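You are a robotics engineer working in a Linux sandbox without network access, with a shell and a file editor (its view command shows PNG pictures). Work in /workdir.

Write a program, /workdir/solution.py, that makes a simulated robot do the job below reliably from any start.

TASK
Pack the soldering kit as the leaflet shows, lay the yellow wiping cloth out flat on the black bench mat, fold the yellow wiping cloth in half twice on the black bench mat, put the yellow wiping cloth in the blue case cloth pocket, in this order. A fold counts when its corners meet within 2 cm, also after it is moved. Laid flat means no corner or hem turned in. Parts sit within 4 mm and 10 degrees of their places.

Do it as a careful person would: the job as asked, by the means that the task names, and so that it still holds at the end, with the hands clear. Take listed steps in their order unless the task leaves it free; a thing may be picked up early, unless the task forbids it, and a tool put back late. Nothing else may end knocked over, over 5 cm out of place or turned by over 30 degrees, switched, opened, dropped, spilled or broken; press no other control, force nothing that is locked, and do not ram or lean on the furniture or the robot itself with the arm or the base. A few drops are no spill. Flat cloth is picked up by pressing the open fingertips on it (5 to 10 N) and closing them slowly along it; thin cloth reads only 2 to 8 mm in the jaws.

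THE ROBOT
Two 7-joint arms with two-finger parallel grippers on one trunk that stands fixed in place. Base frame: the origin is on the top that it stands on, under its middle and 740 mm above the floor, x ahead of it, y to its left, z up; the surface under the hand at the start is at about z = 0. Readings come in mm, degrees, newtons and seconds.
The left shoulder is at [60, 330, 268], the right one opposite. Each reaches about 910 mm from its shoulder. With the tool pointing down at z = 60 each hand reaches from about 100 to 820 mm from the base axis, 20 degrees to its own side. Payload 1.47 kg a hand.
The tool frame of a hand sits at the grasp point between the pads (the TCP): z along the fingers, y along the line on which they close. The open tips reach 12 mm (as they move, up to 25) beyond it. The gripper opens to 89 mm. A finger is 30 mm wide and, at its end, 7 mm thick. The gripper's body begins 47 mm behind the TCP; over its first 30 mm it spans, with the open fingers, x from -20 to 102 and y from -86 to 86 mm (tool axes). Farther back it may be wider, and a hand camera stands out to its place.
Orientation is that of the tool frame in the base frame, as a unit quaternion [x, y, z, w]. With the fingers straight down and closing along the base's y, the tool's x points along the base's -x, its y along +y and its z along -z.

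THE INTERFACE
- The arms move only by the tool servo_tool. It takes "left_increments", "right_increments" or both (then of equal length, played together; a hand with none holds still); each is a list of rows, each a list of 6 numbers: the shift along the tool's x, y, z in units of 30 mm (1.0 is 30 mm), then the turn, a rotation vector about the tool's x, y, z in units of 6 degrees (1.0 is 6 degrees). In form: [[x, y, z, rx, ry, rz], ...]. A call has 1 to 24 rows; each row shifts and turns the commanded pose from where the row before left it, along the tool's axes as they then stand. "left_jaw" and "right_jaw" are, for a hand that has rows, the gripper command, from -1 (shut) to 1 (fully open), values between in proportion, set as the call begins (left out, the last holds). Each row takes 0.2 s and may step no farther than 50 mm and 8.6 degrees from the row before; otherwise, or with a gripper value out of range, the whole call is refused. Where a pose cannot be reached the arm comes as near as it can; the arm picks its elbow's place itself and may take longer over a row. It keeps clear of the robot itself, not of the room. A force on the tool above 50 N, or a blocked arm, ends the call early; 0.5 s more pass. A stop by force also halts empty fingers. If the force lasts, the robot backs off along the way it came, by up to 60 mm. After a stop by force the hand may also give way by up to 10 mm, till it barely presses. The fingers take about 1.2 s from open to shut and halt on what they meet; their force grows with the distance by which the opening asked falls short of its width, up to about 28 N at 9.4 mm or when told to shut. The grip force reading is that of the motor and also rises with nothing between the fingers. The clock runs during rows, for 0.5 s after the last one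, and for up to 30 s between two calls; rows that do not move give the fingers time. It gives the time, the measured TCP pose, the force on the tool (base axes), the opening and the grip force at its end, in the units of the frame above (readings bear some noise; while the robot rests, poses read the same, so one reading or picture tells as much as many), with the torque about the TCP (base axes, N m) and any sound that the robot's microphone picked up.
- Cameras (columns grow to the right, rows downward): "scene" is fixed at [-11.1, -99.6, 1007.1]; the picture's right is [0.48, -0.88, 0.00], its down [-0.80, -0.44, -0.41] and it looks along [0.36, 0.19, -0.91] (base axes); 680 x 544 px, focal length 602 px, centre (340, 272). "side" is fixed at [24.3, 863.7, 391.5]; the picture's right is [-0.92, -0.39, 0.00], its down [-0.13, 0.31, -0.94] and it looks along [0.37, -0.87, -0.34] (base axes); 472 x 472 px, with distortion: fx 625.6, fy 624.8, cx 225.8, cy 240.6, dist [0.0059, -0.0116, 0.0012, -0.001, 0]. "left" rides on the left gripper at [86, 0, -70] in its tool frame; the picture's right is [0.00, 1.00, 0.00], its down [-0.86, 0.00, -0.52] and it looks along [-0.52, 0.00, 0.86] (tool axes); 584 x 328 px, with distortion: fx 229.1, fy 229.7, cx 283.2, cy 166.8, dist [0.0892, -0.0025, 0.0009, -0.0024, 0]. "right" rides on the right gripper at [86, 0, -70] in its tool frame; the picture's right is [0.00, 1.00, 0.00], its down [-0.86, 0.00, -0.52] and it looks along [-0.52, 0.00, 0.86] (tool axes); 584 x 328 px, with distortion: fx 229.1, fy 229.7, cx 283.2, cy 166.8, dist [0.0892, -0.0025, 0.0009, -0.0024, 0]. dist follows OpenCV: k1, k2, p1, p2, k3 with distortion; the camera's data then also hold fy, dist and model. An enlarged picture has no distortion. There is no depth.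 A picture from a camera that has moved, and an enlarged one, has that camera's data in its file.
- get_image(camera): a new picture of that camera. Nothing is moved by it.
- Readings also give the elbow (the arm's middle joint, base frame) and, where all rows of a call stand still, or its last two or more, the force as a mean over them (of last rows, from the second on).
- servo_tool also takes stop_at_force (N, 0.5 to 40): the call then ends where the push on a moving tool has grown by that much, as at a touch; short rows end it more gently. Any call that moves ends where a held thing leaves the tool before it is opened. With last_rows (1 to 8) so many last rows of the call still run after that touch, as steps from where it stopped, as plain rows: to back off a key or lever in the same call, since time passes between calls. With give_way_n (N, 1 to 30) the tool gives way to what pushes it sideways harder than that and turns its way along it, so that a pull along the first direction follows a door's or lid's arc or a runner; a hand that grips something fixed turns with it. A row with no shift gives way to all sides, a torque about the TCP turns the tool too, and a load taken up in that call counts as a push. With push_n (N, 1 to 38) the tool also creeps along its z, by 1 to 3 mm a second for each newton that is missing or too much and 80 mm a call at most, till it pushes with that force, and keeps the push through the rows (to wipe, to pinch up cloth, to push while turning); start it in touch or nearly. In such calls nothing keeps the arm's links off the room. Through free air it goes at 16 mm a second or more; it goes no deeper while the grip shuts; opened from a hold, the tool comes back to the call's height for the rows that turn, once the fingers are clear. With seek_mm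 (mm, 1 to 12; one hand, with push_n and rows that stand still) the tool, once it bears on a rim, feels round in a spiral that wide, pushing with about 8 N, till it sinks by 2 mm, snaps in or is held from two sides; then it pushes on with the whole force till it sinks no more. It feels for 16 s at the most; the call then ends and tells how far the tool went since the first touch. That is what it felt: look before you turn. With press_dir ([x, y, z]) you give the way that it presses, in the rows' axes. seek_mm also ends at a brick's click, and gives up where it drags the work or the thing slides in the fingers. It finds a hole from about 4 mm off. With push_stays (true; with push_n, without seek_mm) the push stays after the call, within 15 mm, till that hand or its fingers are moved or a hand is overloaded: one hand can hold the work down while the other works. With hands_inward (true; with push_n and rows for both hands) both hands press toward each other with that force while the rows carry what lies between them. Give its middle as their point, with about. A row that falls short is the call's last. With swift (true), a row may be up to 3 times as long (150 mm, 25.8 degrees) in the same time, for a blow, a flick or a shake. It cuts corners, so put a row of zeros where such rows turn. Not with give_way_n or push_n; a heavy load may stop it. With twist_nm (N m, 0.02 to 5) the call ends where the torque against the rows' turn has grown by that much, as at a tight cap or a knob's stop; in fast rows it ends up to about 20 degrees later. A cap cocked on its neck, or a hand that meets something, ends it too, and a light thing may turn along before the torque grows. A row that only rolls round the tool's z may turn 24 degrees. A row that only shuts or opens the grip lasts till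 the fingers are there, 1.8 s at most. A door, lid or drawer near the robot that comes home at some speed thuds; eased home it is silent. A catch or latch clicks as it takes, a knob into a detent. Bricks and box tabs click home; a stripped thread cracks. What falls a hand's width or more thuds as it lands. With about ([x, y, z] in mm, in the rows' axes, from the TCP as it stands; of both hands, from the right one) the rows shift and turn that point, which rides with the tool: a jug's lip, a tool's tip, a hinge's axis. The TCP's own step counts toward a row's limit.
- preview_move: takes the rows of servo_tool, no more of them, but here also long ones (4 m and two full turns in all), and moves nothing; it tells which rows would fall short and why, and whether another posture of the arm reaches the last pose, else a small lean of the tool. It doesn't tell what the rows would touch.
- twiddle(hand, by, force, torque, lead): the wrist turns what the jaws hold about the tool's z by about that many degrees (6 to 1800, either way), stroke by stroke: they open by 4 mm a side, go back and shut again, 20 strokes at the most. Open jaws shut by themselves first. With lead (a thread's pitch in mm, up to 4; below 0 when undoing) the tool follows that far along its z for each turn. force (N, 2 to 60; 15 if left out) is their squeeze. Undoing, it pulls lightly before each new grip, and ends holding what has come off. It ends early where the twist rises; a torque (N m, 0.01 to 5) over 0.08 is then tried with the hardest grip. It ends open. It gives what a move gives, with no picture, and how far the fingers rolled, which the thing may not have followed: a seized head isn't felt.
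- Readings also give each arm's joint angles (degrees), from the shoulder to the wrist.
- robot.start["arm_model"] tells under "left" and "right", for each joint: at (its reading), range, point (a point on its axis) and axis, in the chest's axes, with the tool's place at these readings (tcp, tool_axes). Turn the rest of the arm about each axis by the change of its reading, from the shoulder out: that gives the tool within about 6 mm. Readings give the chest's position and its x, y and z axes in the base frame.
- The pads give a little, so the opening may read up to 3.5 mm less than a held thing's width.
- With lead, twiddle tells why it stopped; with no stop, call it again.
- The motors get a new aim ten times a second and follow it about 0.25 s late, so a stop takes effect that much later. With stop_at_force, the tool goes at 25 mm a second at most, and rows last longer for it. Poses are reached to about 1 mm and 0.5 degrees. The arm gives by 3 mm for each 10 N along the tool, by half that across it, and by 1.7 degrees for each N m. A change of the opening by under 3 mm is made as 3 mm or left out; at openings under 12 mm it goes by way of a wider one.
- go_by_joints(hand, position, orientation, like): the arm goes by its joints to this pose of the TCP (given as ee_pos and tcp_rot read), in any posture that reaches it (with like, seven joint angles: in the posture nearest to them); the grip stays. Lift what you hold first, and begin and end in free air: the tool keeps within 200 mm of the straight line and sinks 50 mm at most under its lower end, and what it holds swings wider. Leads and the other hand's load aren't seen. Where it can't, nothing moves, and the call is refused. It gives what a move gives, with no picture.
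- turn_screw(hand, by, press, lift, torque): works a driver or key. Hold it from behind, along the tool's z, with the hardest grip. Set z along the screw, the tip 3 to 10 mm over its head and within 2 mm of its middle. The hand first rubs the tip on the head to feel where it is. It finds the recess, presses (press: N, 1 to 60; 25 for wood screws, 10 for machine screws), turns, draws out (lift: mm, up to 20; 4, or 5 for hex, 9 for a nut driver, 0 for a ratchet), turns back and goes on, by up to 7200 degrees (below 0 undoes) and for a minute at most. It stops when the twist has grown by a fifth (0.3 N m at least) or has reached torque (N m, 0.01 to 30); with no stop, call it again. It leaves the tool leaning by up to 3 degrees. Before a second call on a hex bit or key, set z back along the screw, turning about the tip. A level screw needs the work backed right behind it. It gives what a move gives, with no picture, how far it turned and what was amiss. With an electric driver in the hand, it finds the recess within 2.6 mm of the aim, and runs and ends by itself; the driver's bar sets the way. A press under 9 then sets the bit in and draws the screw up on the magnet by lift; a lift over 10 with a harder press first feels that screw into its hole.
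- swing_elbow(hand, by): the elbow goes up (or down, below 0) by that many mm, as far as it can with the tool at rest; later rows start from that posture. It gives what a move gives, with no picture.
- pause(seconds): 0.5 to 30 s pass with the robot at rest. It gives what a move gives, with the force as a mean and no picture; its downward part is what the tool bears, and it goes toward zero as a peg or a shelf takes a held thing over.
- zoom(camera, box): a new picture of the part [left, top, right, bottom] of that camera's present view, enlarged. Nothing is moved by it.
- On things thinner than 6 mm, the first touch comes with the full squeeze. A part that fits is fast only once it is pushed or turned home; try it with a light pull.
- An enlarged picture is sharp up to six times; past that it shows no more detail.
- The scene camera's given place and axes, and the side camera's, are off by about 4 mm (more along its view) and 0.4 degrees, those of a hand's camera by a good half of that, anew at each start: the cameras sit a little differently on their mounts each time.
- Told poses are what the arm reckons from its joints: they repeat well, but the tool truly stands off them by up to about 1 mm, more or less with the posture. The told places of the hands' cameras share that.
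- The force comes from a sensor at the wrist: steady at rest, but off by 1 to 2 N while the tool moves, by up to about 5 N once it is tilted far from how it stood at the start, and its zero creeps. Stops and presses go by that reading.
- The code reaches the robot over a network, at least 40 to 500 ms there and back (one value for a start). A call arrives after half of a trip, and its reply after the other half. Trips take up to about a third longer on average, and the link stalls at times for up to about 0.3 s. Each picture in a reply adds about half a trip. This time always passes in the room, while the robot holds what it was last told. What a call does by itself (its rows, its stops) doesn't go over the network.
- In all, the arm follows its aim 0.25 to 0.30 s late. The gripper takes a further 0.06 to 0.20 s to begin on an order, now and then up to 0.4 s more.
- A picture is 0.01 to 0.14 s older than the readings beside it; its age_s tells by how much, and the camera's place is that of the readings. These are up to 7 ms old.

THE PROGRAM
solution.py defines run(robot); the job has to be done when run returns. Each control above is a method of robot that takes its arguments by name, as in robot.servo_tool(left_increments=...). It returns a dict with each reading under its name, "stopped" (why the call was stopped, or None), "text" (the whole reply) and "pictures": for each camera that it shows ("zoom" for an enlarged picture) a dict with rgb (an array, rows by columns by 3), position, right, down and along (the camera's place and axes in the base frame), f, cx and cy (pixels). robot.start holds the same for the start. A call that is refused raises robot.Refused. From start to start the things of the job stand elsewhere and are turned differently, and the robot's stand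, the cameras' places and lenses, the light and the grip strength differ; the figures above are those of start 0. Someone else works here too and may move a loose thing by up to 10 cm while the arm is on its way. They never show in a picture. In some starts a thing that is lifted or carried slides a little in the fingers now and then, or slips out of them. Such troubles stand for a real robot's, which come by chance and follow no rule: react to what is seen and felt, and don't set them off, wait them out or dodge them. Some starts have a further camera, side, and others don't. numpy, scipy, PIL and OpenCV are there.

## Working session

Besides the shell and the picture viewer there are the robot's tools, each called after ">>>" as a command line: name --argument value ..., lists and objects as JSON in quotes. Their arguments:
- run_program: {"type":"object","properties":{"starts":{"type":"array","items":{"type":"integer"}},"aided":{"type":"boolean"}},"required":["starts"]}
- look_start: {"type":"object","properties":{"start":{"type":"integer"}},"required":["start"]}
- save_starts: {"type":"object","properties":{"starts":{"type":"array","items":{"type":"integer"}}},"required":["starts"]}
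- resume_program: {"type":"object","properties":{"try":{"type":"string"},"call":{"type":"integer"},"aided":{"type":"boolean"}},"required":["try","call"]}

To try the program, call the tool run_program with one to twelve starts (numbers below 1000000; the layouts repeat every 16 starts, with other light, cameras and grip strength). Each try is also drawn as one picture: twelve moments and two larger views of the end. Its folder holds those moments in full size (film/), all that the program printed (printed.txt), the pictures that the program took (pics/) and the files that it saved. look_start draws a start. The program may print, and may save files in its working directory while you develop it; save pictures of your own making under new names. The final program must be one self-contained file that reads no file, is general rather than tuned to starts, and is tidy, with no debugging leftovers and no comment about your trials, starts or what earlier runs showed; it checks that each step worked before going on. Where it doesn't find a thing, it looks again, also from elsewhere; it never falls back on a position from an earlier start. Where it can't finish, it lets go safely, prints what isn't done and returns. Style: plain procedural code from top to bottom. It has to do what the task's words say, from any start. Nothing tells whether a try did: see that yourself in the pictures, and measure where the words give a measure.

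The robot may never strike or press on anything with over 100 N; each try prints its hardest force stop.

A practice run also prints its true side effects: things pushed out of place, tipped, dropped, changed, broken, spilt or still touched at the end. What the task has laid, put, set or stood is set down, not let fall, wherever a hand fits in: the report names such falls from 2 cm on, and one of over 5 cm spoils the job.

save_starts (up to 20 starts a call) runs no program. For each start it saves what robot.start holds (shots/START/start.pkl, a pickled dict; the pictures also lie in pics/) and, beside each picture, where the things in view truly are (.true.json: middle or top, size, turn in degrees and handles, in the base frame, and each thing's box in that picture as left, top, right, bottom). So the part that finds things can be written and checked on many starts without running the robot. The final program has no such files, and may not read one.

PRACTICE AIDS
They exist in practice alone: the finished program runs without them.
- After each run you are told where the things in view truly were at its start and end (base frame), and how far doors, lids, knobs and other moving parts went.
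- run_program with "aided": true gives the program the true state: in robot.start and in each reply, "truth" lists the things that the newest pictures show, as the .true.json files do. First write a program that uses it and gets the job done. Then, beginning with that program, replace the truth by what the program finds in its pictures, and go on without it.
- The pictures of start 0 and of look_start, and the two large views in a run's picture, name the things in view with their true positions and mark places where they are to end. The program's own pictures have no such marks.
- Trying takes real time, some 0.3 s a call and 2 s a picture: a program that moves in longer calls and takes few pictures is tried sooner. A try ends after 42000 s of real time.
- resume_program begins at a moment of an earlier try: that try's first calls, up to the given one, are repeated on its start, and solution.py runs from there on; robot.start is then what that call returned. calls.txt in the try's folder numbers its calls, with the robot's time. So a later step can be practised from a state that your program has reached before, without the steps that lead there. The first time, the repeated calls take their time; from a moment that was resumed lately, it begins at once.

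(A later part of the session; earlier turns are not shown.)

>>> run_program --starts '[0,5,14,15,17,19,20,27,38,39,40,41]' --aided true

```text
start 0: the program ran to its end; ended at 759 s after 408 calls; force stops 0; side effects: none; picture: runs/035_start0/film.png
truly, at the start (base frame, mm): orange gas can middle [416.0, -84.0, 55.0], turned -84.0 degrees; heat gel bottle middle [418.0, 152.0, 40.0], turned -45.0 degrees; red fitting brush middle [262.0, 80.0, 13.0], turned -93.0 degrees; blue fitting brush middle [235.0, 25.0, 13.0], turned -85.0 degrees; small flux tin middle [388.0, 42.0, 18.0], turned 101.0 degrees; green solder reel middle [335.0, 143.0, 23.0], turned 116.0 degrees; red tape spool middle [408.0, -26.0, 14.0], turned -177.0 degrees; brown abrasive block middle [288.0, -53.0, 15.0], turned -81.0 degrees; small olive box middle [221.0, 145.0, 16.0], turned 37.0 degrees; yellow wiping cloth middle [309.0, -221.0, 6.0], its own corners [[175.0, -148.0, 3.0], [168.0, -327.0, 1.0], [441.0, -354.0, 1.0], [446.0, -119.0, 4.0]], 64% lying open; black bench mat top [322.0, 0.0, 2.0], turned 90.0 degrees; blue case cloth pocket top [431.0, 330.0, 4.0], turned 90.0 degrees; soldering kit leaflet middle [595.0, -10.0, 133.0], turned -90.0 degrees; yellow pipe tail middle [363.0, -386.0, 49.0], turned 90.0 degrees; blue pipe tail middle [311.0, -386.0, 49.0], turned 90.0 degrees; blue soldering case middle [345.0, 330.0, 19.0], turned -90.0 degrees
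truly, at the end (base frame, mm): orange gas can middle [314.0, 405.0, 57.0], turned -85.0 degrees; heat gel bottle middle [315.0, 343.0, 42.0], turned -45.0 degrees; red fitting brush middle [316.0, 291.0, 64.0], turned -180.0 degrees; blue fitting brush middle [315.0, 247.0, 64.0], turned 180.0 degrees; small flux tin middle [254.0, 401.0, 20.0], turned 103.0 degrees; green solder reel middle [253.0, 326.0, 25.0], turned 117.0 degrees; red tape spool middle [252.0, 258.0, 16.0], turned -163.0 degrees; brown abrasive block middle [196.0, 378.0, 17.0], turned -90.0 degrees; small olive box middle [196.0, 276.0, 18.0], turned 90.0 degrees; yellow wiping cloth middle [426.0, 347.0, 14.0], its own corners [[378.0, 221.0, 47.0], [399.0, 427.0, 23.0], [501.0, 285.0, 5.0], [480.0, 252.0, 10.0]], 27% lying open; black bench mat top [322.0, 0.0, 2.0], turned 90.0 degrees; blue case cloth pocket top [431.0, 330.0, 4.0], turned 90.0 degrees; manifold leaflet middle [509.0, -670.0, 133.0], turned -90.0 degrees; new cartridge middle [205.0, 665.0, 30.0], turned 90.0 degrees; pressure reducer leaflet middle [468.0, 805.0, 133.0], turned -90.0 degrees; blue pipe tail middle [311.0, -386.0, 49.0], turned 90.0 degrees
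Not done: the cloth is not in the pocket

start 5: the program ran to its end; ended at 663 s after 400 calls; force stops 0; side effects: none; picture: runs/035_start5/film.png
truly, at the start (base frame, mm): orange gas can middle [145.0, -132.0, 54.0], turned -35.0 degrees; heat gel bottle middle [379.0, -120.0, 40.0], turned -20.0 degrees; red fitting brush middle [277.0, -82.0, 13.0], turned -87.0 degrees; blue fitting brush middle [264.0, -140.0, 13.0], turned -88.0 degrees; small flux tin middle [361.0, -231.0, 18.0], turned -56.0 degrees; green solder reel middle [396.0, -11.0, 23.0], turned 60.0 degrees; red tape spool middle [308.0, -7.0, 14.0], turned 142.0 degrees; brown abrasive block middle [266.0, -235.0, 15.0], turned 95.0 degrees; small olive box middle [193.0, 25.0, 16.0], turned -14.0 degrees; yellow wiping cloth middle [297.0, -385.0, 9.0], its own corners [[164.0, -305.0, 3.0], [154.0, -486.0, 1.0], [426.0, -516.0, 1.0], [434.0, -282.0, 3.0]], 64% lying open; black bench mat top [323.0, -150.0, 2.0], turned 90.0 degrees; blue case cloth pocket top [431.0, 180.0, 4.0], turned 90.0 degrees; yellow pipe tail middle [363.0, -536.0, 49.0], turned 90.0 degrees; blue pipe tail middle [311.0, -536.0, 49.0], turned 90.0 degrees; soldering kit leaflet middle [595.0, -160.0, 133.0], turned -90.0 degrees; white pipe liner middle [363.0, -584.0, 17.0], turned 90.0 degrees
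truly, at the end (base frame, mm): orange gas can middle [315.0, 253.0, 57.0], turned -33.0 degrees; heat gel bottle middle [315.0, 193.0, 42.0], turned -20.0 degrees; red fitting brush middle [315.0, 142.0, 64.0], turned 176.0 degrees; blue fitting brush middle [316.0, 98.0, 64.0], turned 176.0 degrees; small flux tin middle [252.0, 250.0, 20.0], turned -29.0 degrees; green solder reel middle [253.0, 177.0, 25.0], turned 59.0 degrees; red tape spool middle [253.0, 108.0, 16.0], turned 140.0 degrees; brown abrasive block middle [195.0, 228.0, 17.0], turned 90.0 degrees; small olive box middle [196.0, 124.0, 18.0], turned -90.0 degrees; yellow wiping cloth middle [432.0, 199.0, 10.0], its own corners [[478.0, 103.0, 5.0], [511.0, 145.0, 5.0], [507.0, 127.0, 5.0], [498.0, 118.0, 9.0]], 28% lying open; black bench mat top [323.0, -150.0, 2.0], turned 90.0 degrees; blue case cloth pocket top [431.0, 180.0, 4.0], turned 90.0 degrees; pressure reducer leaflet middle [468.0, 655.0, 133.0], turned -90.0 degrees; blue pipe tail middle [311.0, -536.0, 49.0], turned 90.0 degrees; yellow pipe tail middle [363.0, -536.0, 49.0], turned 90.0 degrees; red pipe tail middle [259.0, -536.0, 49.0], turned 90.0 degrees

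start 14: the program ran to its end; ended at 720 s after 415 calls; force stops 0; side effects: none; picture: runs/035_start14/film.png
truly, at the start (base frame, mm): orange gas can middle [407.0, 72.0, 55.0], turned -15.0 degrees; heat gel bottle middle [372.0, 142.0, 40.0], turned 36.0 degrees; red fitting brush middle [303.0, 54.0, 13.0], turned -81.0 degrees; blue fitting brush middle [368.0, -4.0, 13.0], turned -90.0 degrees; small flux tin middle [161.0, 74.0, 18.0], turned 126.0 degrees; green solder reel middle [298.0, 134.0, 23.0], turned 163.0 degrees; red tape spool middle [263.0, -79.0, 14.0], turned -82.0 degrees; brown abrasive block middle [201.0, -99.0, 15.0], turned -98.0 degrees; small olive box middle [215.0, 148.0, 16.0], turned -6.0 degrees; yellow wiping cloth middle [335.0, -220.0, 10.0], its own corners [[215.0, -136.0, 16.0], [192.0, -320.0, 1.0], [464.0, -350.0, 1.0], [475.0, -121.0, 3.0]], 64% lying open; black bench mat top [322.0, 0.0, 2.0], turned 90.0 degrees; blue case cloth pocket top [431.0, 330.0, 4.0], turned 90.0 degrees; soldering kit leaflet middle [595.0, -10.0, 133.0], turned -90.0 degrees; blue soldering case middle [345.0, 330.0, 19.0], turned -90.0 degrees; yellow pipe tail middle [363.0, -386.0, 49.0], turned 90.0 degrees; blue pipe tail middle [311.0, -386.0, 49.0], turned 90.0 degrees
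truly, at the end (base frame, mm): orange gas can middle [315.0, 405.0, 57.0], turned -16.0 degrees; heat gel bottle middle [315.0, 343.0, 42.0], turned 36.0 degrees; red fitting brush middle [314.0, 292.0, 64.0], turned 180.0 degrees; blue fitting brush middle [314.0, 247.0, 64.0], turned 180.0 degrees; small flux tin middle [253.0, 400.0, 20.0], turned 126.0 degrees; green solder reel middle [252.0, 326.0, 25.0], turned 162.0 degrees; red tape spool middle [252.0, 258.0, 16.0], turned -66.0 degrees; brown abrasive block middle [196.0, 378.0, 17.0], turned -90.0 degrees; small olive box middle [196.0, 275.0, 18.0], turned -91.0 degrees; yellow wiping cloth middle [417.0, 350.0, 16.0], its own corners [[440.0, 239.0, 5.0], [482.0, 299.0, 5.0], [487.0, 286.0, 5.0], [454.0, 267.0, 5.0]], 23% lying open; black bench mat top [322.0, 0.0, 2.0], turned 90.0 degrees; blue case cloth pocket top [431.0, 330.0, 4.0], turned 90.0 degrees; manifold leaflet middle [509.0, -670.0, 133.0], turned -90.0 degrees; new cartridge middle [205.0, 665.0, 30.0], turned 90.0 degrees; blue pipe tail middle [311.0, -386.0, 49.0], turned 90.0 degrees; yellow pipe tail middle [363.0, -386.0, 49.0], turned 90.0 degrees

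start 15: the program ran to its end; ended at 609 s after 351 calls; force stops 0; side effects: none; picture: runs/035_start15/film.png
truly, at the start (base frame, mm): orange gas can middle [439.0, -145.0, 55.0], turned 21.0 degrees; heat gel bottle middle [458.0, 14.0, 40.0], turned 153.0 degrees; red fitting brush middle [272.0, -26.0, 13.0], turned -97.0 degrees; blue fitting brush middle [237.0, -79.0, 13.0], turned -85.0 degrees; small flux tin middle [353.0, -159.0, 18.0], turned -89.0 degrees; green solder reel middle [388.0, -37.0, 23.0], turned -59.0 degrees; red tape spool middle [203.0, 37.0, 14.0], turned -10.0 degrees; brown abrasive block middle [301.0, 50.0, 15.0], turned -175.0 degrees; small olive box middle [260.0, -192.0, 16.0], turned -12.0 degrees; yellow wiping cloth middle [309.0, -321.0, 6.0], its own corners [[175.0, -248.0, 3.0], [168.0, -427.0, 1.0], [441.0, -454.0, 1.0], [446.0, -219.0, 4.0]], 64% lying open; black bench mat top [323.0, -100.0, 2.0], turned 90.0 degrees; blue case cloth pocket top [431.0, 230.0, 4.0], turned 90.0 degrees; yellow pipe tail middle [363.0, -486.0, 49.0], turned 90.0 degrees; soldering kit leaflet middle [595.0, -110.0, 133.0], turned -90.0 degrees; blue pipe tail middle [311.0, -486.0, 49.0], turned 90.0 degrees; blue soldering case middle [345.0, 230.0, 19.0], turned -90.0 degrees
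truly, at the end (base frame, mm): orange gas can middle [315.0, 305.0, 57.0], turned 21.0 degrees; heat gel bottle middle [314.0, 243.0, 42.0], turned 153.0 degrees; red fitting brush middle [315.0, 193.0, 64.0], turned 180.0 degrees; blue fitting brush middle [315.0, 148.0, 64.0], turned -179.0 degrees; small flux tin middle [251.0, 300.0, 20.0], turned -89.0 degrees; green solder reel middle [253.0, 227.0, 25.0], turned -60.0 degrees; red tape spool middle [254.0, 158.0, 16.0], turned -11.0 degrees; brown abrasive block middle [196.0, 278.0, 17.0], turned 90.0 degrees; small olive box middle [195.0, 176.0, 18.0], turned -90.0 degrees; yellow wiping cloth middle [435.0, 256.0, 11.0], its own corners [[484.0, 165.0, 5.0], [510.0, 193.0, 5.0], [513.0, 197.0, 5.0], [499.0, 178.0, 10.0]], 25% lying open; black bench mat top [323.0, -100.0, 2.0], turned 90.0 degrees; blue case cloth pocket top [431.0, 230.0, 4.0], turned 90.0 degrees; pressure reducer leaflet middle [468.0, 705.0, 133.0], turned -90.0 degrees; blue pipe tail middle [311.0, -486.0, 49.0], turned 90.0 degrees; yellow pipe tail middle [363.0, -486.0, 49.0], turned 90.0 degrees; red pipe tail middle [259.0, -486.0, 49.0], turned 90.0 degrees

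start 17: the program ran to its end; ended at 590 s after 382 calls; force stops 0; side effects: none; picture: runs/035_start17/film.png
truly, at the start (base frame, mm): orange gas can middle [440.0, -15.0, 55.0], turned 139.0 degrees; heat gel bottle middle [247.0, -41.0, 40.0], turned -171.0 degrees; red fitting brush middle [275.0, 75.0, 13.0], turned -90.0 degrees; blue fitting brush middle [287.0, 25.0, 13.0], turned -93.0 degrees; small flux tin middle [424.0, 114.0, 18.0], turned -41.0 degrees; green solder reel middle [228.0, 134.0, 23.0], turned 167.0 degrees; red tape spool middle [327.0, 138.0, 14.0], turned 10.0 degrees; brown abrasive block middle [147.0, 41.0, 15.0], turned 78.0 degrees; small olive box middle [148.0, 140.0, 16.0], turned -98.0 degrees; yellow wiping cloth middle [303.0, -232.0, 9.0], its own corners [[169.0, -156.0, 3.0], [162.0, -336.0, 1.0], [434.0, -363.0, 1.0], [440.0, -128.0, 3.0]], 64% lying open; black bench mat top [323.0, 0.0, 2.0], turned 90.0 degrees; blue case cloth pocket top [431.0, 330.0, 4.0], turned 90.0 degrees; blue soldering case middle [345.0, 330.0, 19.0], turned -90.0 degrees; soldering kit leaflet middle [595.0, -10.0, 133.0], turned -90.0 degrees; yellow pipe tail middle [363.0, -386.0, 49.0], turned 90.0 degrees; blue pipe tail middle [311.0, -386.0, 49.0], turned 90.0 degrees
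truly, at the end (base frame, mm): orange gas can middle [315.0, 404.0, 57.0], turned 138.0 degrees; heat gel bottle middle [316.0, 342.0, 42.0], turned -171.0 degrees; red fitting brush middle [315.0, 291.0, 64.0], turned -179.0 degrees; blue fitting brush middle [315.0, 247.0, 64.0], turned 157.0 degrees; small flux tin middle [254.0, 401.0, 20.0], turned -34.0 degrees; green solder reel middle [252.0, 326.0, 25.0], turned 167.0 degrees; red tape spool middle [252.0, 257.0, 16.0], turned 11.0 degrees; brown abrasive block middle [195.0, 377.0, 17.0], turned 90.0 degrees; small olive box middle [195.0, 276.0, 18.0], turned -90.0 degrees; yellow wiping cloth middle [431.0, 342.0, 10.0], its own corners [[460.0, 235.0, 11.0], [512.0, 271.0, 5.0], [510.0, 276.0, 7.0], [467.0, 250.0, 6.0]], 29% lying open; black bench mat top [323.0, 0.0, 2.0], turned 90.0 degrees; blue case cloth pocket top [432.0, 330.0, 4.0], turned 90.0 degrees; manifold leaflet middle [509.0, -670.0, 133.0], turned -90.0 degrees; new cartridge middle [205.0, 665.0, 30.0], turned 90.0 degrees; push-fit stop end middle [194.0, -553.0, 15.0], turned 90.0 degrees; blue pipe tail middle [311.0, -386.0, 49.0], turned 90.0 degrees

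start 19: the program ran to its end; ended at 649 s after 423 calls; force stops 1, the hardest at 50 N; side effects: none; picture: runs/035_start19/film.png
truly, at the start (base frame, mm): orange gas can middle [390.0, 126.0, 55.0], turned 40.0 degrees; heat gel bottle middle [376.0, 191.0, 40.0], turned 178.0 degrees; red fitting brush middle [274.0, 161.0, 13.0], turned -105.0 degrees; blue fitting brush middle [270.0, 102.0, 13.0], turned -94.0 degrees; small flux tin middle [361.0, 23.0, 18.0], turned -59.0 degrees; green solder reel middle [417.0, 265.0, 23.0], turned 90.0 degrees; red tape spool middle [172.0, 187.0, 14.0], turned -177.0 degrees; brown abrasive block middle [213.0, 31.0, 15.0], turned -50.0 degrees; small olive box middle [217.0, 251.0, 16.0], turned -154.0 degrees; yellow wiping cloth middle [257.0, -123.0, 10.0], its own corners [[124.0, -45.0, 1.0], [117.0, -227.0, 1.0], [390.0, -250.0, 1.0], [392.0, -16.0, 3.0]], 64% lying open; black bench mat top [322.0, 100.0, 2.0], turned 90.0 degrees; blue case cloth pocket top [431.0, 430.0, 4.0], turned 90.0 degrees; soldering kit leaflet middle [595.0, 90.0, 133.0], turned -90.0 degrees; blue soldering case middle [345.0, 430.0, 19.0], turned -90.0 degrees; yellow pipe tail middle [363.0, -286.0, 49.0], turned 90.0 degrees; blue pipe tail middle [311.0, -286.0, 49.0], turned 90.0 degrees
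truly, at the end (base frame, mm): orange gas can middle [314.0, 505.0, 57.0], turned 43.0 degrees; heat gel bottle middle [314.0, 442.0, 42.0], turned 177.0 degrees; red fitting brush middle [316.0, 392.0, 64.0], turned 179.0 degrees; blue fitting brush middle [314.0, 347.0, 64.0], turned 179.0 degrees; small flux tin middle [252.0, 500.0, 20.0], turned -58.0 degrees; green solder reel middle [253.0, 426.0, 25.0], turned 90.0 degrees; red tape spool middle [254.0, 356.0, 16.0], turned -116.0 degrees; brown abrasive block middle [196.0, 478.0, 17.0], turned -90.0 degrees; small olive box middle [195.0, 374.0, 18.0], turned -90.0 degrees; yellow wiping cloth middle [418.0, 447.0, 9.0], its own corners [[467.0, 347.0, 6.0], [481.0, 377.0, 7.0], [486.0, 373.0, 5.0], [479.0, 365.0, 11.0]], 28% lying open; black bench mat top [322.0, 100.0, 2.0], turned 90.0 degrees; blue case cloth pocket top [431.0, 430.0, 4.0], turned 90.0 degrees; manifold leaflet middle [509.0, -570.0, 133.0], turned -90.0 degrees; push-fit stop end middle [194.0, -559.0, 15.0], turned 90.0 degrees; yellow valve handle middle [188.0, -610.0, 10.0], turned -99.0 degrees; blue soldering case middle [345.0, 430.0, 19.0], turned -90.0 degrees

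start 20: the program ran to its end; ended at 696 s after 422 calls; force stops 0; side effects: none; picture: runs/035_start20/film.png
truly, at the start (base frame, mm): orange gas can middle [437.0, 115.0, 55.0], turned 47.0 degrees; heat gel bottle middle [234.0, 137.0, 40.0], turned 13.0 degrees; red fitting brush middle [278.0, 68.0, 13.0], turned -98.0 degrees; blue fitting brush middle [273.0, 4.0, 13.0], turned -80.0 degrees; small flux tin middle [424.0, -73.0, 18.0], turned 137.0 degrees; green solder reel middle [349.0, 143.0, 23.0], turned -91.0 degrees; red tape spool middle [253.0, -90.0, 14.0], turned -122.0 degrees; brown abrasive block middle [158.0, 26.0, 15.0], turned -56.0 degrees; small olive box middle [383.0, 38.0, 16.0], turned 100.0 degrees; yellow wiping cloth middle [309.0, -221.0, 6.0], its own corners [[175.0, -148.0, 3.0], [168.0, -327.0, 1.0], [441.0, -354.0, 1.0], [446.0, -119.0, 4.0]], 64% lying open; black bench mat top [322.0, 0.0, 2.0], turned 90.0 degrees; blue case cloth pocket top [431.0, 330.0, 4.0], turned 90.0 degrees; soldering kit leaflet middle [595.0, -10.0, 133.0], turned -90.0 degrees; blue soldering case middle [345.0, 330.0, 19.0], turned -90.0 degrees; yellow pipe tail middle [363.0, -386.0, 49.0], turned 90.0 degrees; blue pipe tail middle [311.0, -386.0, 49.0], turned 90.0 degrees
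truly, at the end (base frame, mm): orange gas can middle [315.0, 406.0, 57.0], turned 46.0 degrees; heat gel bottle middle [314.0, 344.0, 42.0], turned 13.0 degrees; red fitting brush middle [315.0, 291.0, 64.0], turned -179.0 degrees; blue fitting brush middle [315.0, 248.0, 64.0], turned -180.0 degrees; small flux tin middle [251.0, 400.0, 20.0], turned 136.0 degrees; green solder reel middle [252.0, 325.0, 25.0], turned -91.0 degrees; red tape spool middle [252.0, 258.0, 16.0], turned -122.0 degrees; brown abrasive block middle [195.0, 378.0, 17.0], turned -91.0 degrees; small olive box middle [195.0, 276.0, 18.0], turned 90.0 degrees; yellow wiping cloth middle [419.0, 350.0, 11.0], its own corners [[474.0, 254.0, 6.0], [498.0, 291.0, 5.0], [501.0, 285.0, 5.0], [462.0, 261.0, 5.0]], 28% lying open; black bench mat top [322.0, 0.0, 2.0], turned 90.0 degrees; blue case cloth pocket top [431.0, 330.0, 4.0], turned 90.0 degrees; manifold leaflet middle [509.0, -670.0, 133.0], turned -90.0 degrees; new cartridge middle [205.0, 665.0, 30.0], turned 90.0 degrees; blue pipe tail middle [311.0, -386.0, 49.0], turned 90.0 degrees; yellow pipe tail middle [363.0, -386.0, 49.0], turned 90.0 degrees

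start 27: the program ran to its end; ended at 582 s after 361 calls; force stops 0; side effects: none; picture: runs/035_start27/film.png
truly, at the start (base frame, mm): orange gas can middle [417.0, -236.0, 55.0], turned -126.0 degrees; heat gel bottle middle [177.0, -150.0, 40.0], turned 168.0 degrees; red fitting brush middle [275.0, -120.0, 13.0], turned -89.0 degrees; blue fitting brush middle [278.0, -178.0, 13.0], turned -83.0 degrees; small flux tin middle [385.0, -163.0, 18.0], turned 90.0 degrees; green solder reel middle [430.0, -90.0, 23.0], turned 159.0 degrees; red tape spool middle [346.0, -257.0, 14.0], turned 71.0 degrees; brown abrasive block middle [208.0, -238.0, 15.0], turned 170.0 degrees; small olive box middle [268.0, -49.0, 16.0], turned -135.0 degrees; yellow wiping cloth middle [309.0, -421.0, 6.0], its own corners [[175.0, -348.0, 3.0], [167.0, -527.0, 1.0], [441.0, -554.0, 1.0], [446.0, -320.0, 4.0]], 64% lying open; black bench mat top [322.0, -200.0, 2.0], turned 90.0 degrees; blue case cloth pocket top [431.0, 130.0, 4.0], turned 90.0 degrees; yellow pipe tail middle [363.0, -586.0, 49.0], turned 90.0 degrees; blue pipe tail middle [311.0, -586.0, 49.0], turned 90.0 degrees; soldering kit leaflet middle [595.0, -210.0, 133.0], turned -90.0 degrees; white pipe liner middle [363.0, -634.0, 17.0], turned 90.0 degrees
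truly, at the end (base frame, mm): orange gas can middle [315.0, 203.0, 57.0], turned -127.0 degrees; heat gel bottle middle [315.0, 143.0, 42.0], turned 170.0 degrees; red fitting brush middle [315.0, 93.0, 64.0], turned -179.0 degrees; blue fitting brush middle [314.0, 48.0, 64.0], turned -179.0 degrees; small flux tin middle [253.0, 200.0, 20.0], turned 90.0 degrees; green solder reel middle [254.0, 126.0, 25.0], turned 159.0 degrees; red tape spool middle [253.0, 58.0, 16.0], turned 88.0 degrees; brown abrasive block middle [197.0, 179.0, 17.0], turned 90.0 degrees; small olive box middle [196.0, 75.0, 18.0], turned -90.0 degrees; yellow wiping cloth middle [436.0, 154.0, 13.0], its own corners [[477.0, 61.0, 7.0], [519.0, 88.0, 7.0], [514.0, 87.0, 7.0], [485.0, 79.0, 6.0]], 27% lying open; black bench mat top [322.0, -200.0, 2.0], turned 90.0 degrees; blue case cloth pocket top [432.0, 130.0, 4.0], turned 90.0 degrees; pressure reducer leaflet middle [469.0, 605.0, 133.0], turned -90.0 degrees; blue pipe tail middle [311.0, -586.0, 49.0], turned 90.0 degrees; yellow pipe tail middle [363.0, -586.0, 49.0], turned 90.0 degrees; red pipe tail middle [259.0, -586.0, 49.0], turned 90.0 degrees

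start 38: the program ran to its end; ended at 791 s after 420 calls; force stops 0; side effects: none; picture: runs/035_start38/film.png
truly, at the start (base frame, mm): orange gas can middle [426.0, -42.0, 55.0], turned -14.0 degrees; heat gel bottle middle [400.0, 42.0, 40.0], turned 58.0 degrees; red fitting brush middle [299.0, 78.0, 13.0], turned -91.0 degrees; blue fitting brush middle [295.0, 28.0, 13.0], turned -90.0 degrees; small flux tin middle [338.0, -61.0, 18.0], turned -90.0 degrees; green solder reel middle [388.0, 146.0, 23.0], turned -134.0 degrees; red tape spool middle [233.0, -70.0, 14.0], turned 8.0 degrees; brown abrasive block middle [169.0, -12.0, 15.0], turned 106.0 degrees; small olive box middle [293.0, 140.0, 16.0], turned -148.0 degrees; yellow wiping cloth middle [309.0, -221.0, 6.0], its own corners [[175.0, -148.0, 3.0], [168.0, -327.0, 1.0], [441.0, -354.0, 1.0], [446.0, -119.0, 4.0]], 64% lying open; black bench mat top [322.0, 0.0, 2.0], turned 90.0 degrees; blue case cloth pocket top [431.0, 330.0, 4.0], turned 90.0 degrees; yellow pipe tail middle [363.0, -386.0, 49.0], turned 90.0 degrees; blue pipe tail middle [311.0, -386.0, 49.0], turned 90.0 degrees; soldering kit leaflet middle [595.0, -10.0, 133.0], turned -90.0 degrees; red pipe tail middle [259.0, -386.0, 49.0], turned 90.0 degrees
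truly, at the end (base frame, mm): orange gas can middle [315.0, 405.0, 57.0], turned -3.0 degrees; heat gel bottle middle [314.0, 343.0, 42.0], turned 58.0 degrees; red fitting brush middle [314.0, 292.0, 64.0], turned -179.0 degrees; blue fitting brush middle [315.0, 248.0, 64.0], turned -178.0 degrees; small flux tin middle [252.0, 400.0, 20.0], turned -91.0 degrees; green solder reel middle [252.0, 326.0, 25.0], turned -135.0 degrees; red tape spool middle [252.0, 257.0, 16.0], turned 24.0 degrees; brown abrasive block middle [196.0, 379.0, 17.0], turned 91.0 degrees; small olive box middle [195.0, 276.0, 18.0], turned -90.0 degrees; yellow wiping cloth middle [431.0, 354.0, 11.0], its own corners [[494.0, 257.0, 7.0], [489.0, 282.0, 7.0], [494.0, 300.0, 7.0], [431.0, 279.0, 5.0]], 24% lying open; black bench mat top [322.0, 0.0, 2.0], turned 90.0 degrees; blue case cloth pocket top [431.0, 330.0, 4.0], turned 90.0 degrees; manifold leaflet middle [509.0, -670.0, 133.0], turned -90.0 degrees; push-fit stop end middle [194.0, -553.0, 15.0], turned 90.0 degrees; blue pipe tail middle [311.0, -386.0, 49.0], turned 90.0 degrees; pressure reducer leaflet middle [468.0, 805.0, 133.0], turned -90.0 degrees

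start 39: the program ran to its end; ended at 766 s after 469 calls; force stops 1, the hardest at 50 N; side effects: none; picture: runs/035_start39/film.png
truly, at the start (base frame, mm): orange gas can middle [412.0, 37.0, 55.0], turned 143.0 degrees; heat gel bottle middle [316.0, 139.0, 40.0], turned -6.0 degrees; red fitting brush middle [275.0, 75.0, 13.0], turned -90.0 degrees; blue fitting brush middle [299.0, 27.0, 13.0], turned -87.0 degrees; small flux tin middle [343.0, -44.0, 18.0], turned 78.0 degrees; green solder reel middle [194.0, 127.0, 23.0], turned 86.0 degrees; red tape spool middle [417.0, 113.0, 14.0], turned -161.0 degrees; brown abrasive block middle [213.0, -64.0, 15.0], turned -103.0 degrees; small olive box middle [252.0, 148.0, 16.0], turned -88.0 degrees; yellow wiping cloth middle [321.0, -236.0, 10.0], its own corners [[188.0, -158.0, 3.0], [180.0, -338.0, 1.0], [453.0, -365.0, 1.0], [459.0, -132.0, 3.0]], 64% lying open; black bench mat top [322.0, 0.0, 2.0], turned 90.0 degrees; blue case cloth pocket top [431.0, 330.0, 4.0], turned 90.0 degrees; soldering kit leaflet middle [595.0, -10.0, 133.0], turned -90.0 degrees; blue soldering case middle [345.0, 330.0, 19.0], turned -90.0 degrees; yellow pipe tail middle [363.0, -386.0, 49.0], turned 90.0 degrees; blue pipe tail middle [311.0, -386.0, 49.0], turned 90.0 degrees
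truly, at the end (base frame, mm): orange gas can middle [315.0, 404.0, 57.0], turned 143.0 degrees; heat gel bottle middle [315.0, 343.0, 42.0], turned -6.0 degrees; red fitting brush middle [314.0, 291.0, 64.0], turned 179.0 degrees; blue fitting brush middle [315.0, 248.0, 64.0], turned 177.0 degrees; small flux tin middle [253.0, 400.0, 20.0], turned 80.0 degrees; green solder reel middle [252.0, 326.0, 25.0], turned 86.0 degrees; red tape spool middle [254.0, 257.0, 16.0], turned -163.0 degrees; brown abrasive block middle [196.0, 379.0, 17.0], turned -90.0 degrees; small olive box middle [197.0, 276.0, 18.0], turned -90.0 degrees; yellow wiping cloth middle [416.0, 347.0, 13.0], its own corners [[447.0, 253.0, 5.0], [504.0, 283.0, 5.0], [507.0, 283.0, 5.0], [445.0, 269.0, 5.0]], 25% lying open; black bench mat top [322.0, 0.0, 2.0], turned 90.0 degrees; blue case cloth pocket top [431.0, 330.0, 4.0], turned 90.0 degrees; manifold leaflet middle [509.0, -670.0, 133.0], turned -90.0 degrees; push-fit stop end middle [194.0, -553.0, 15.0], turned 90.0 degrees; blue pipe tail middle [311.0, -386.0, 49.0], turned 90.0 degrees; yellow pipe tail middle [363.0, -386.0, 49.0], turned 90.0 degrees

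start 40: the program ran to its end; ended at 588 s after 379 calls; force stops 1, the hardest at 50 N; side effects: none; picture: runs/035_start40/film.png
truly, at the start (base frame, mm): orange gas can middle [393.0, 209.0, 55.0], turned 156.0 degrees; heat gel bottle middle [258.0, 232.0, 40.0], turned -124.0 degrees; red fitting brush middle [275.0, 175.0, 13.0], turned -90.0 degrees; blue fitting brush middle [278.0, 135.0, 13.0], turned -90.0 degrees; small flux tin middle [440.0, 27.0, 18.0], turned -74.0 degrees; green solder reel middle [411.0, 129.0, 23.0], turned -109.0 degrees; red tape spool middle [297.0, 6.0, 14.0], turned -52.0 degrees; brown abrasive block middle [185.0, 56.0, 15.0], turned 13.0 degrees; small olive box middle [153.0, 169.0, 16.0], turned -138.0 degrees; yellow wiping cloth middle [262.0, -131.0, 9.0], its own corners [[128.0, -57.0, 1.0], [123.0, -239.0, 1.0], [396.0, -259.0, 1.0], [395.0, -24.0, 3.0]], 63% lying open; black bench mat top [322.0, 100.0, 2.0], turned 90.0 degrees; blue case cloth pocket top [431.0, 430.0, 4.0], turned 90.0 degrees; soldering kit leaflet middle [595.0, 90.0, 133.0], turned -90.0 degrees; yellow pipe tail middle [363.0, -286.0, 49.0], turned 90.0 degrees; blue soldering case middle [345.0, 430.0, 19.0], turned -90.0 degrees; blue pipe tail middle [311.0, -286.0, 49.0], turned 90.0 degrees
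truly, at the end (base frame, mm): orange gas can middle [314.0, 505.0, 57.0], turned 156.0 degrees; heat gel bottle middle [314.0, 444.0, 42.0], turned -124.0 degrees; red fitting brush middle [314.0, 391.0, 64.0], turned -180.0 degrees; blue fitting brush middle [314.0, 349.0, 64.0], turned -178.0 degrees; small flux tin middle [253.0, 501.0, 20.0], turned -75.0 degrees; green solder reel middle [253.0, 426.0, 25.0], turned -109.0 degrees; red tape spool middle [252.0, 357.0, 16.0], turned -51.0 degrees; brown abrasive block middle [195.0, 478.0, 17.0], turned 89.0 degrees; small olive box middle [195.0, 375.0, 18.0], turned -91.0 degrees; yellow wiping cloth middle [415.0, 445.0, 10.0], its own corners [[469.0, 344.0, 9.0], [474.0, 374.0, 7.0], [475.0, 371.0, 8.0], [481.0, 365.0, 15.0]], 29% lying open; black bench mat top [322.0, 100.0, 2.0], turned 90.0 degrees; blue case cloth pocket top [431.0, 430.0, 4.0], turned 90.0 degrees; manifold leaflet middle [509.0, -570.0, 133.0], turned -90.0 degrees; push-fit stop end middle [194.0, -559.0, 15.0], turned 90.0 degrees; yellow valve handle middle [188.0, -610.0, 10.0], turned -99.0 degrees; blue soldering case middle [345.0, 430.0, 19.0], turned -90.0 degrees

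start 41: the program ran to its end; ended at 790 s after 447 calls; force stops 0; side effects: none; picture: runs/035_start41/film.png
truly, at the start (base frame, mm): orange gas can middle [422.0, 76.0, 55.0], turned -108.0 degrees; heat gel bottle middle [442.0, 143.0, 40.0], turned -30.0 degrees; red fitting brush middle [272.0, 73.0, 13.0], turned -88.0 degrees; blue fitting brush middle [283.0, 17.0, 13.0], turned -102.0 degrees; small flux tin middle [434.0, -56.0, 18.0], turned -84.0 degrees; green solder reel middle [345.0, 158.0, 23.0], turned -143.0 degrees; red tape spool middle [342.0, -101.0, 14.0], turned 2.0 degrees; brown abrasive block middle [157.0, -32.0, 15.0], turned 14.0 degrees; small olive box middle [204.0, 136.0, 16.0], turned -97.0 degrees; yellow wiping cloth middle [309.0, -221.0, 6.0], its own corners [[175.0, -148.0, 3.0], [168.0, -327.0, 1.0], [441.0, -354.0, 1.0], [446.0, -119.0, 4.0]], 64% lying open; black bench mat top [322.0, 0.0, 2.0], turned 90.0 degrees; blue case cloth pocket top [431.0, 330.0, 4.0], turned 90.0 degrees; soldering kit leaflet middle [595.0, -10.0, 133.0], turned -90.0 degrees; yellow pipe tail middle [363.0, -386.0, 49.0], turned 90.0 degrees; blue soldering case middle [345.0, 330.0, 19.0], turned -90.0 degrees; blue pipe tail middle [311.0, -386.0, 49.0], turned 90.0 degrees
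truly, at the end (base frame, mm): orange gas can middle [314.0, 404.0, 57.0], turned -111.0 degrees; heat gel bottle middle [314.0, 344.0, 42.0], turned -29.0 degrees; red fitting brush middle [314.0, 293.0, 64.0], turned -180.0 degrees; blue fitting brush middle [315.0, 248.0, 64.0], turned -180.0 degrees; small flux tin middle [253.0, 399.0, 20.0], turned -83.0 degrees; green solder reel middle [252.0, 326.0, 25.0], turned -143.0 degrees; red tape spool middle [253.0, 258.0, 16.0], turned 16.0 degrees; brown abrasive block middle [195.0, 379.0, 17.0], turned -90.0 degrees; small olive box middle [196.0, 276.0, 18.0], turned -90.0 degrees; yellow wiping cloth middle [330.0, -7.0, 4.0], its own corners [[181.0, 156.0, 3.0], [208.0, -178.0, 3.0], [435.0, -165.0, 4.0], [450.0, 164.0, 3.0]], 91% lying open; black bench mat top [322.0, 0.0, 2.0], turned 90.0 degrees; blue case cloth pocket top [431.0, 330.0, 4.0], turned 90.0 degrees; manifold leaflet middle [509.0, -670.0, 133.0], turned -90.0 degrees; new cartridge middle [205.0, 665.0, 30.0], turned 90.0 degrees; blue pipe tail middle [311.0, -386.0, 49.0], turned 90.0 degrees; yellow pipe tail middle [363.0, -386.0, 49.0], turned 90.0 degrees
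Not done: the cloth does not lie flat
```

```bash
cd /workdir; ls; ls src; wc src/*
```

```text
bak
build.sh
cl.sh
cl2.sh
cl3.sh
col.py
dev.py
dry.py
e0.py
e1.py
e10.py
e11.py
e12.py
e13.py
e14.py
e1c.py
e2.py
e3.py
e4.py
e5.py
e6.py
e7.py
e8.py
e9z.py
ed.py
ex.sh
exp.py
fitcase.py
h14.py
lib0.py
mock.py
mont.py
pics
plan.py
qc.py
rr.py
runs
shots
solution.py
sp.py
spc.sh
src
start0
t1.py
t10.py
t11.py
t2.py
t20.py
t21.py
t22.py
t23.py
t24.py
t25.py
t26.py
t27.py
t28.py
t3.py
t30.py
t31.py
t32.py
t33.py
t34.py
t35.py
t36.py
t4.py
t5.py
t6.py
t7.py
t8.py
t9.py
truth.py
v
vis0.py
a_head.py
b_vision.py
c_find.py
d_motion.py
e_look.py
f_pack.py
g_cloth.py
y_run.py
z_dev.py
  145   651  5107 src/a_head.py
  230  1349 10746 src/b_vision.py
  171  1042  8360 src/c_find.py
  272  1465 11358 src/d_motion.py
  150   918  7314 src/e_look.py
  358  2131 16815 src/f_pack.py
  365  2275 17074 src/g_cloth.py
   39   151  1536 src/y_run.py
   44   223  2077 src/z_dev.py
 1774 10205 80387 total
```

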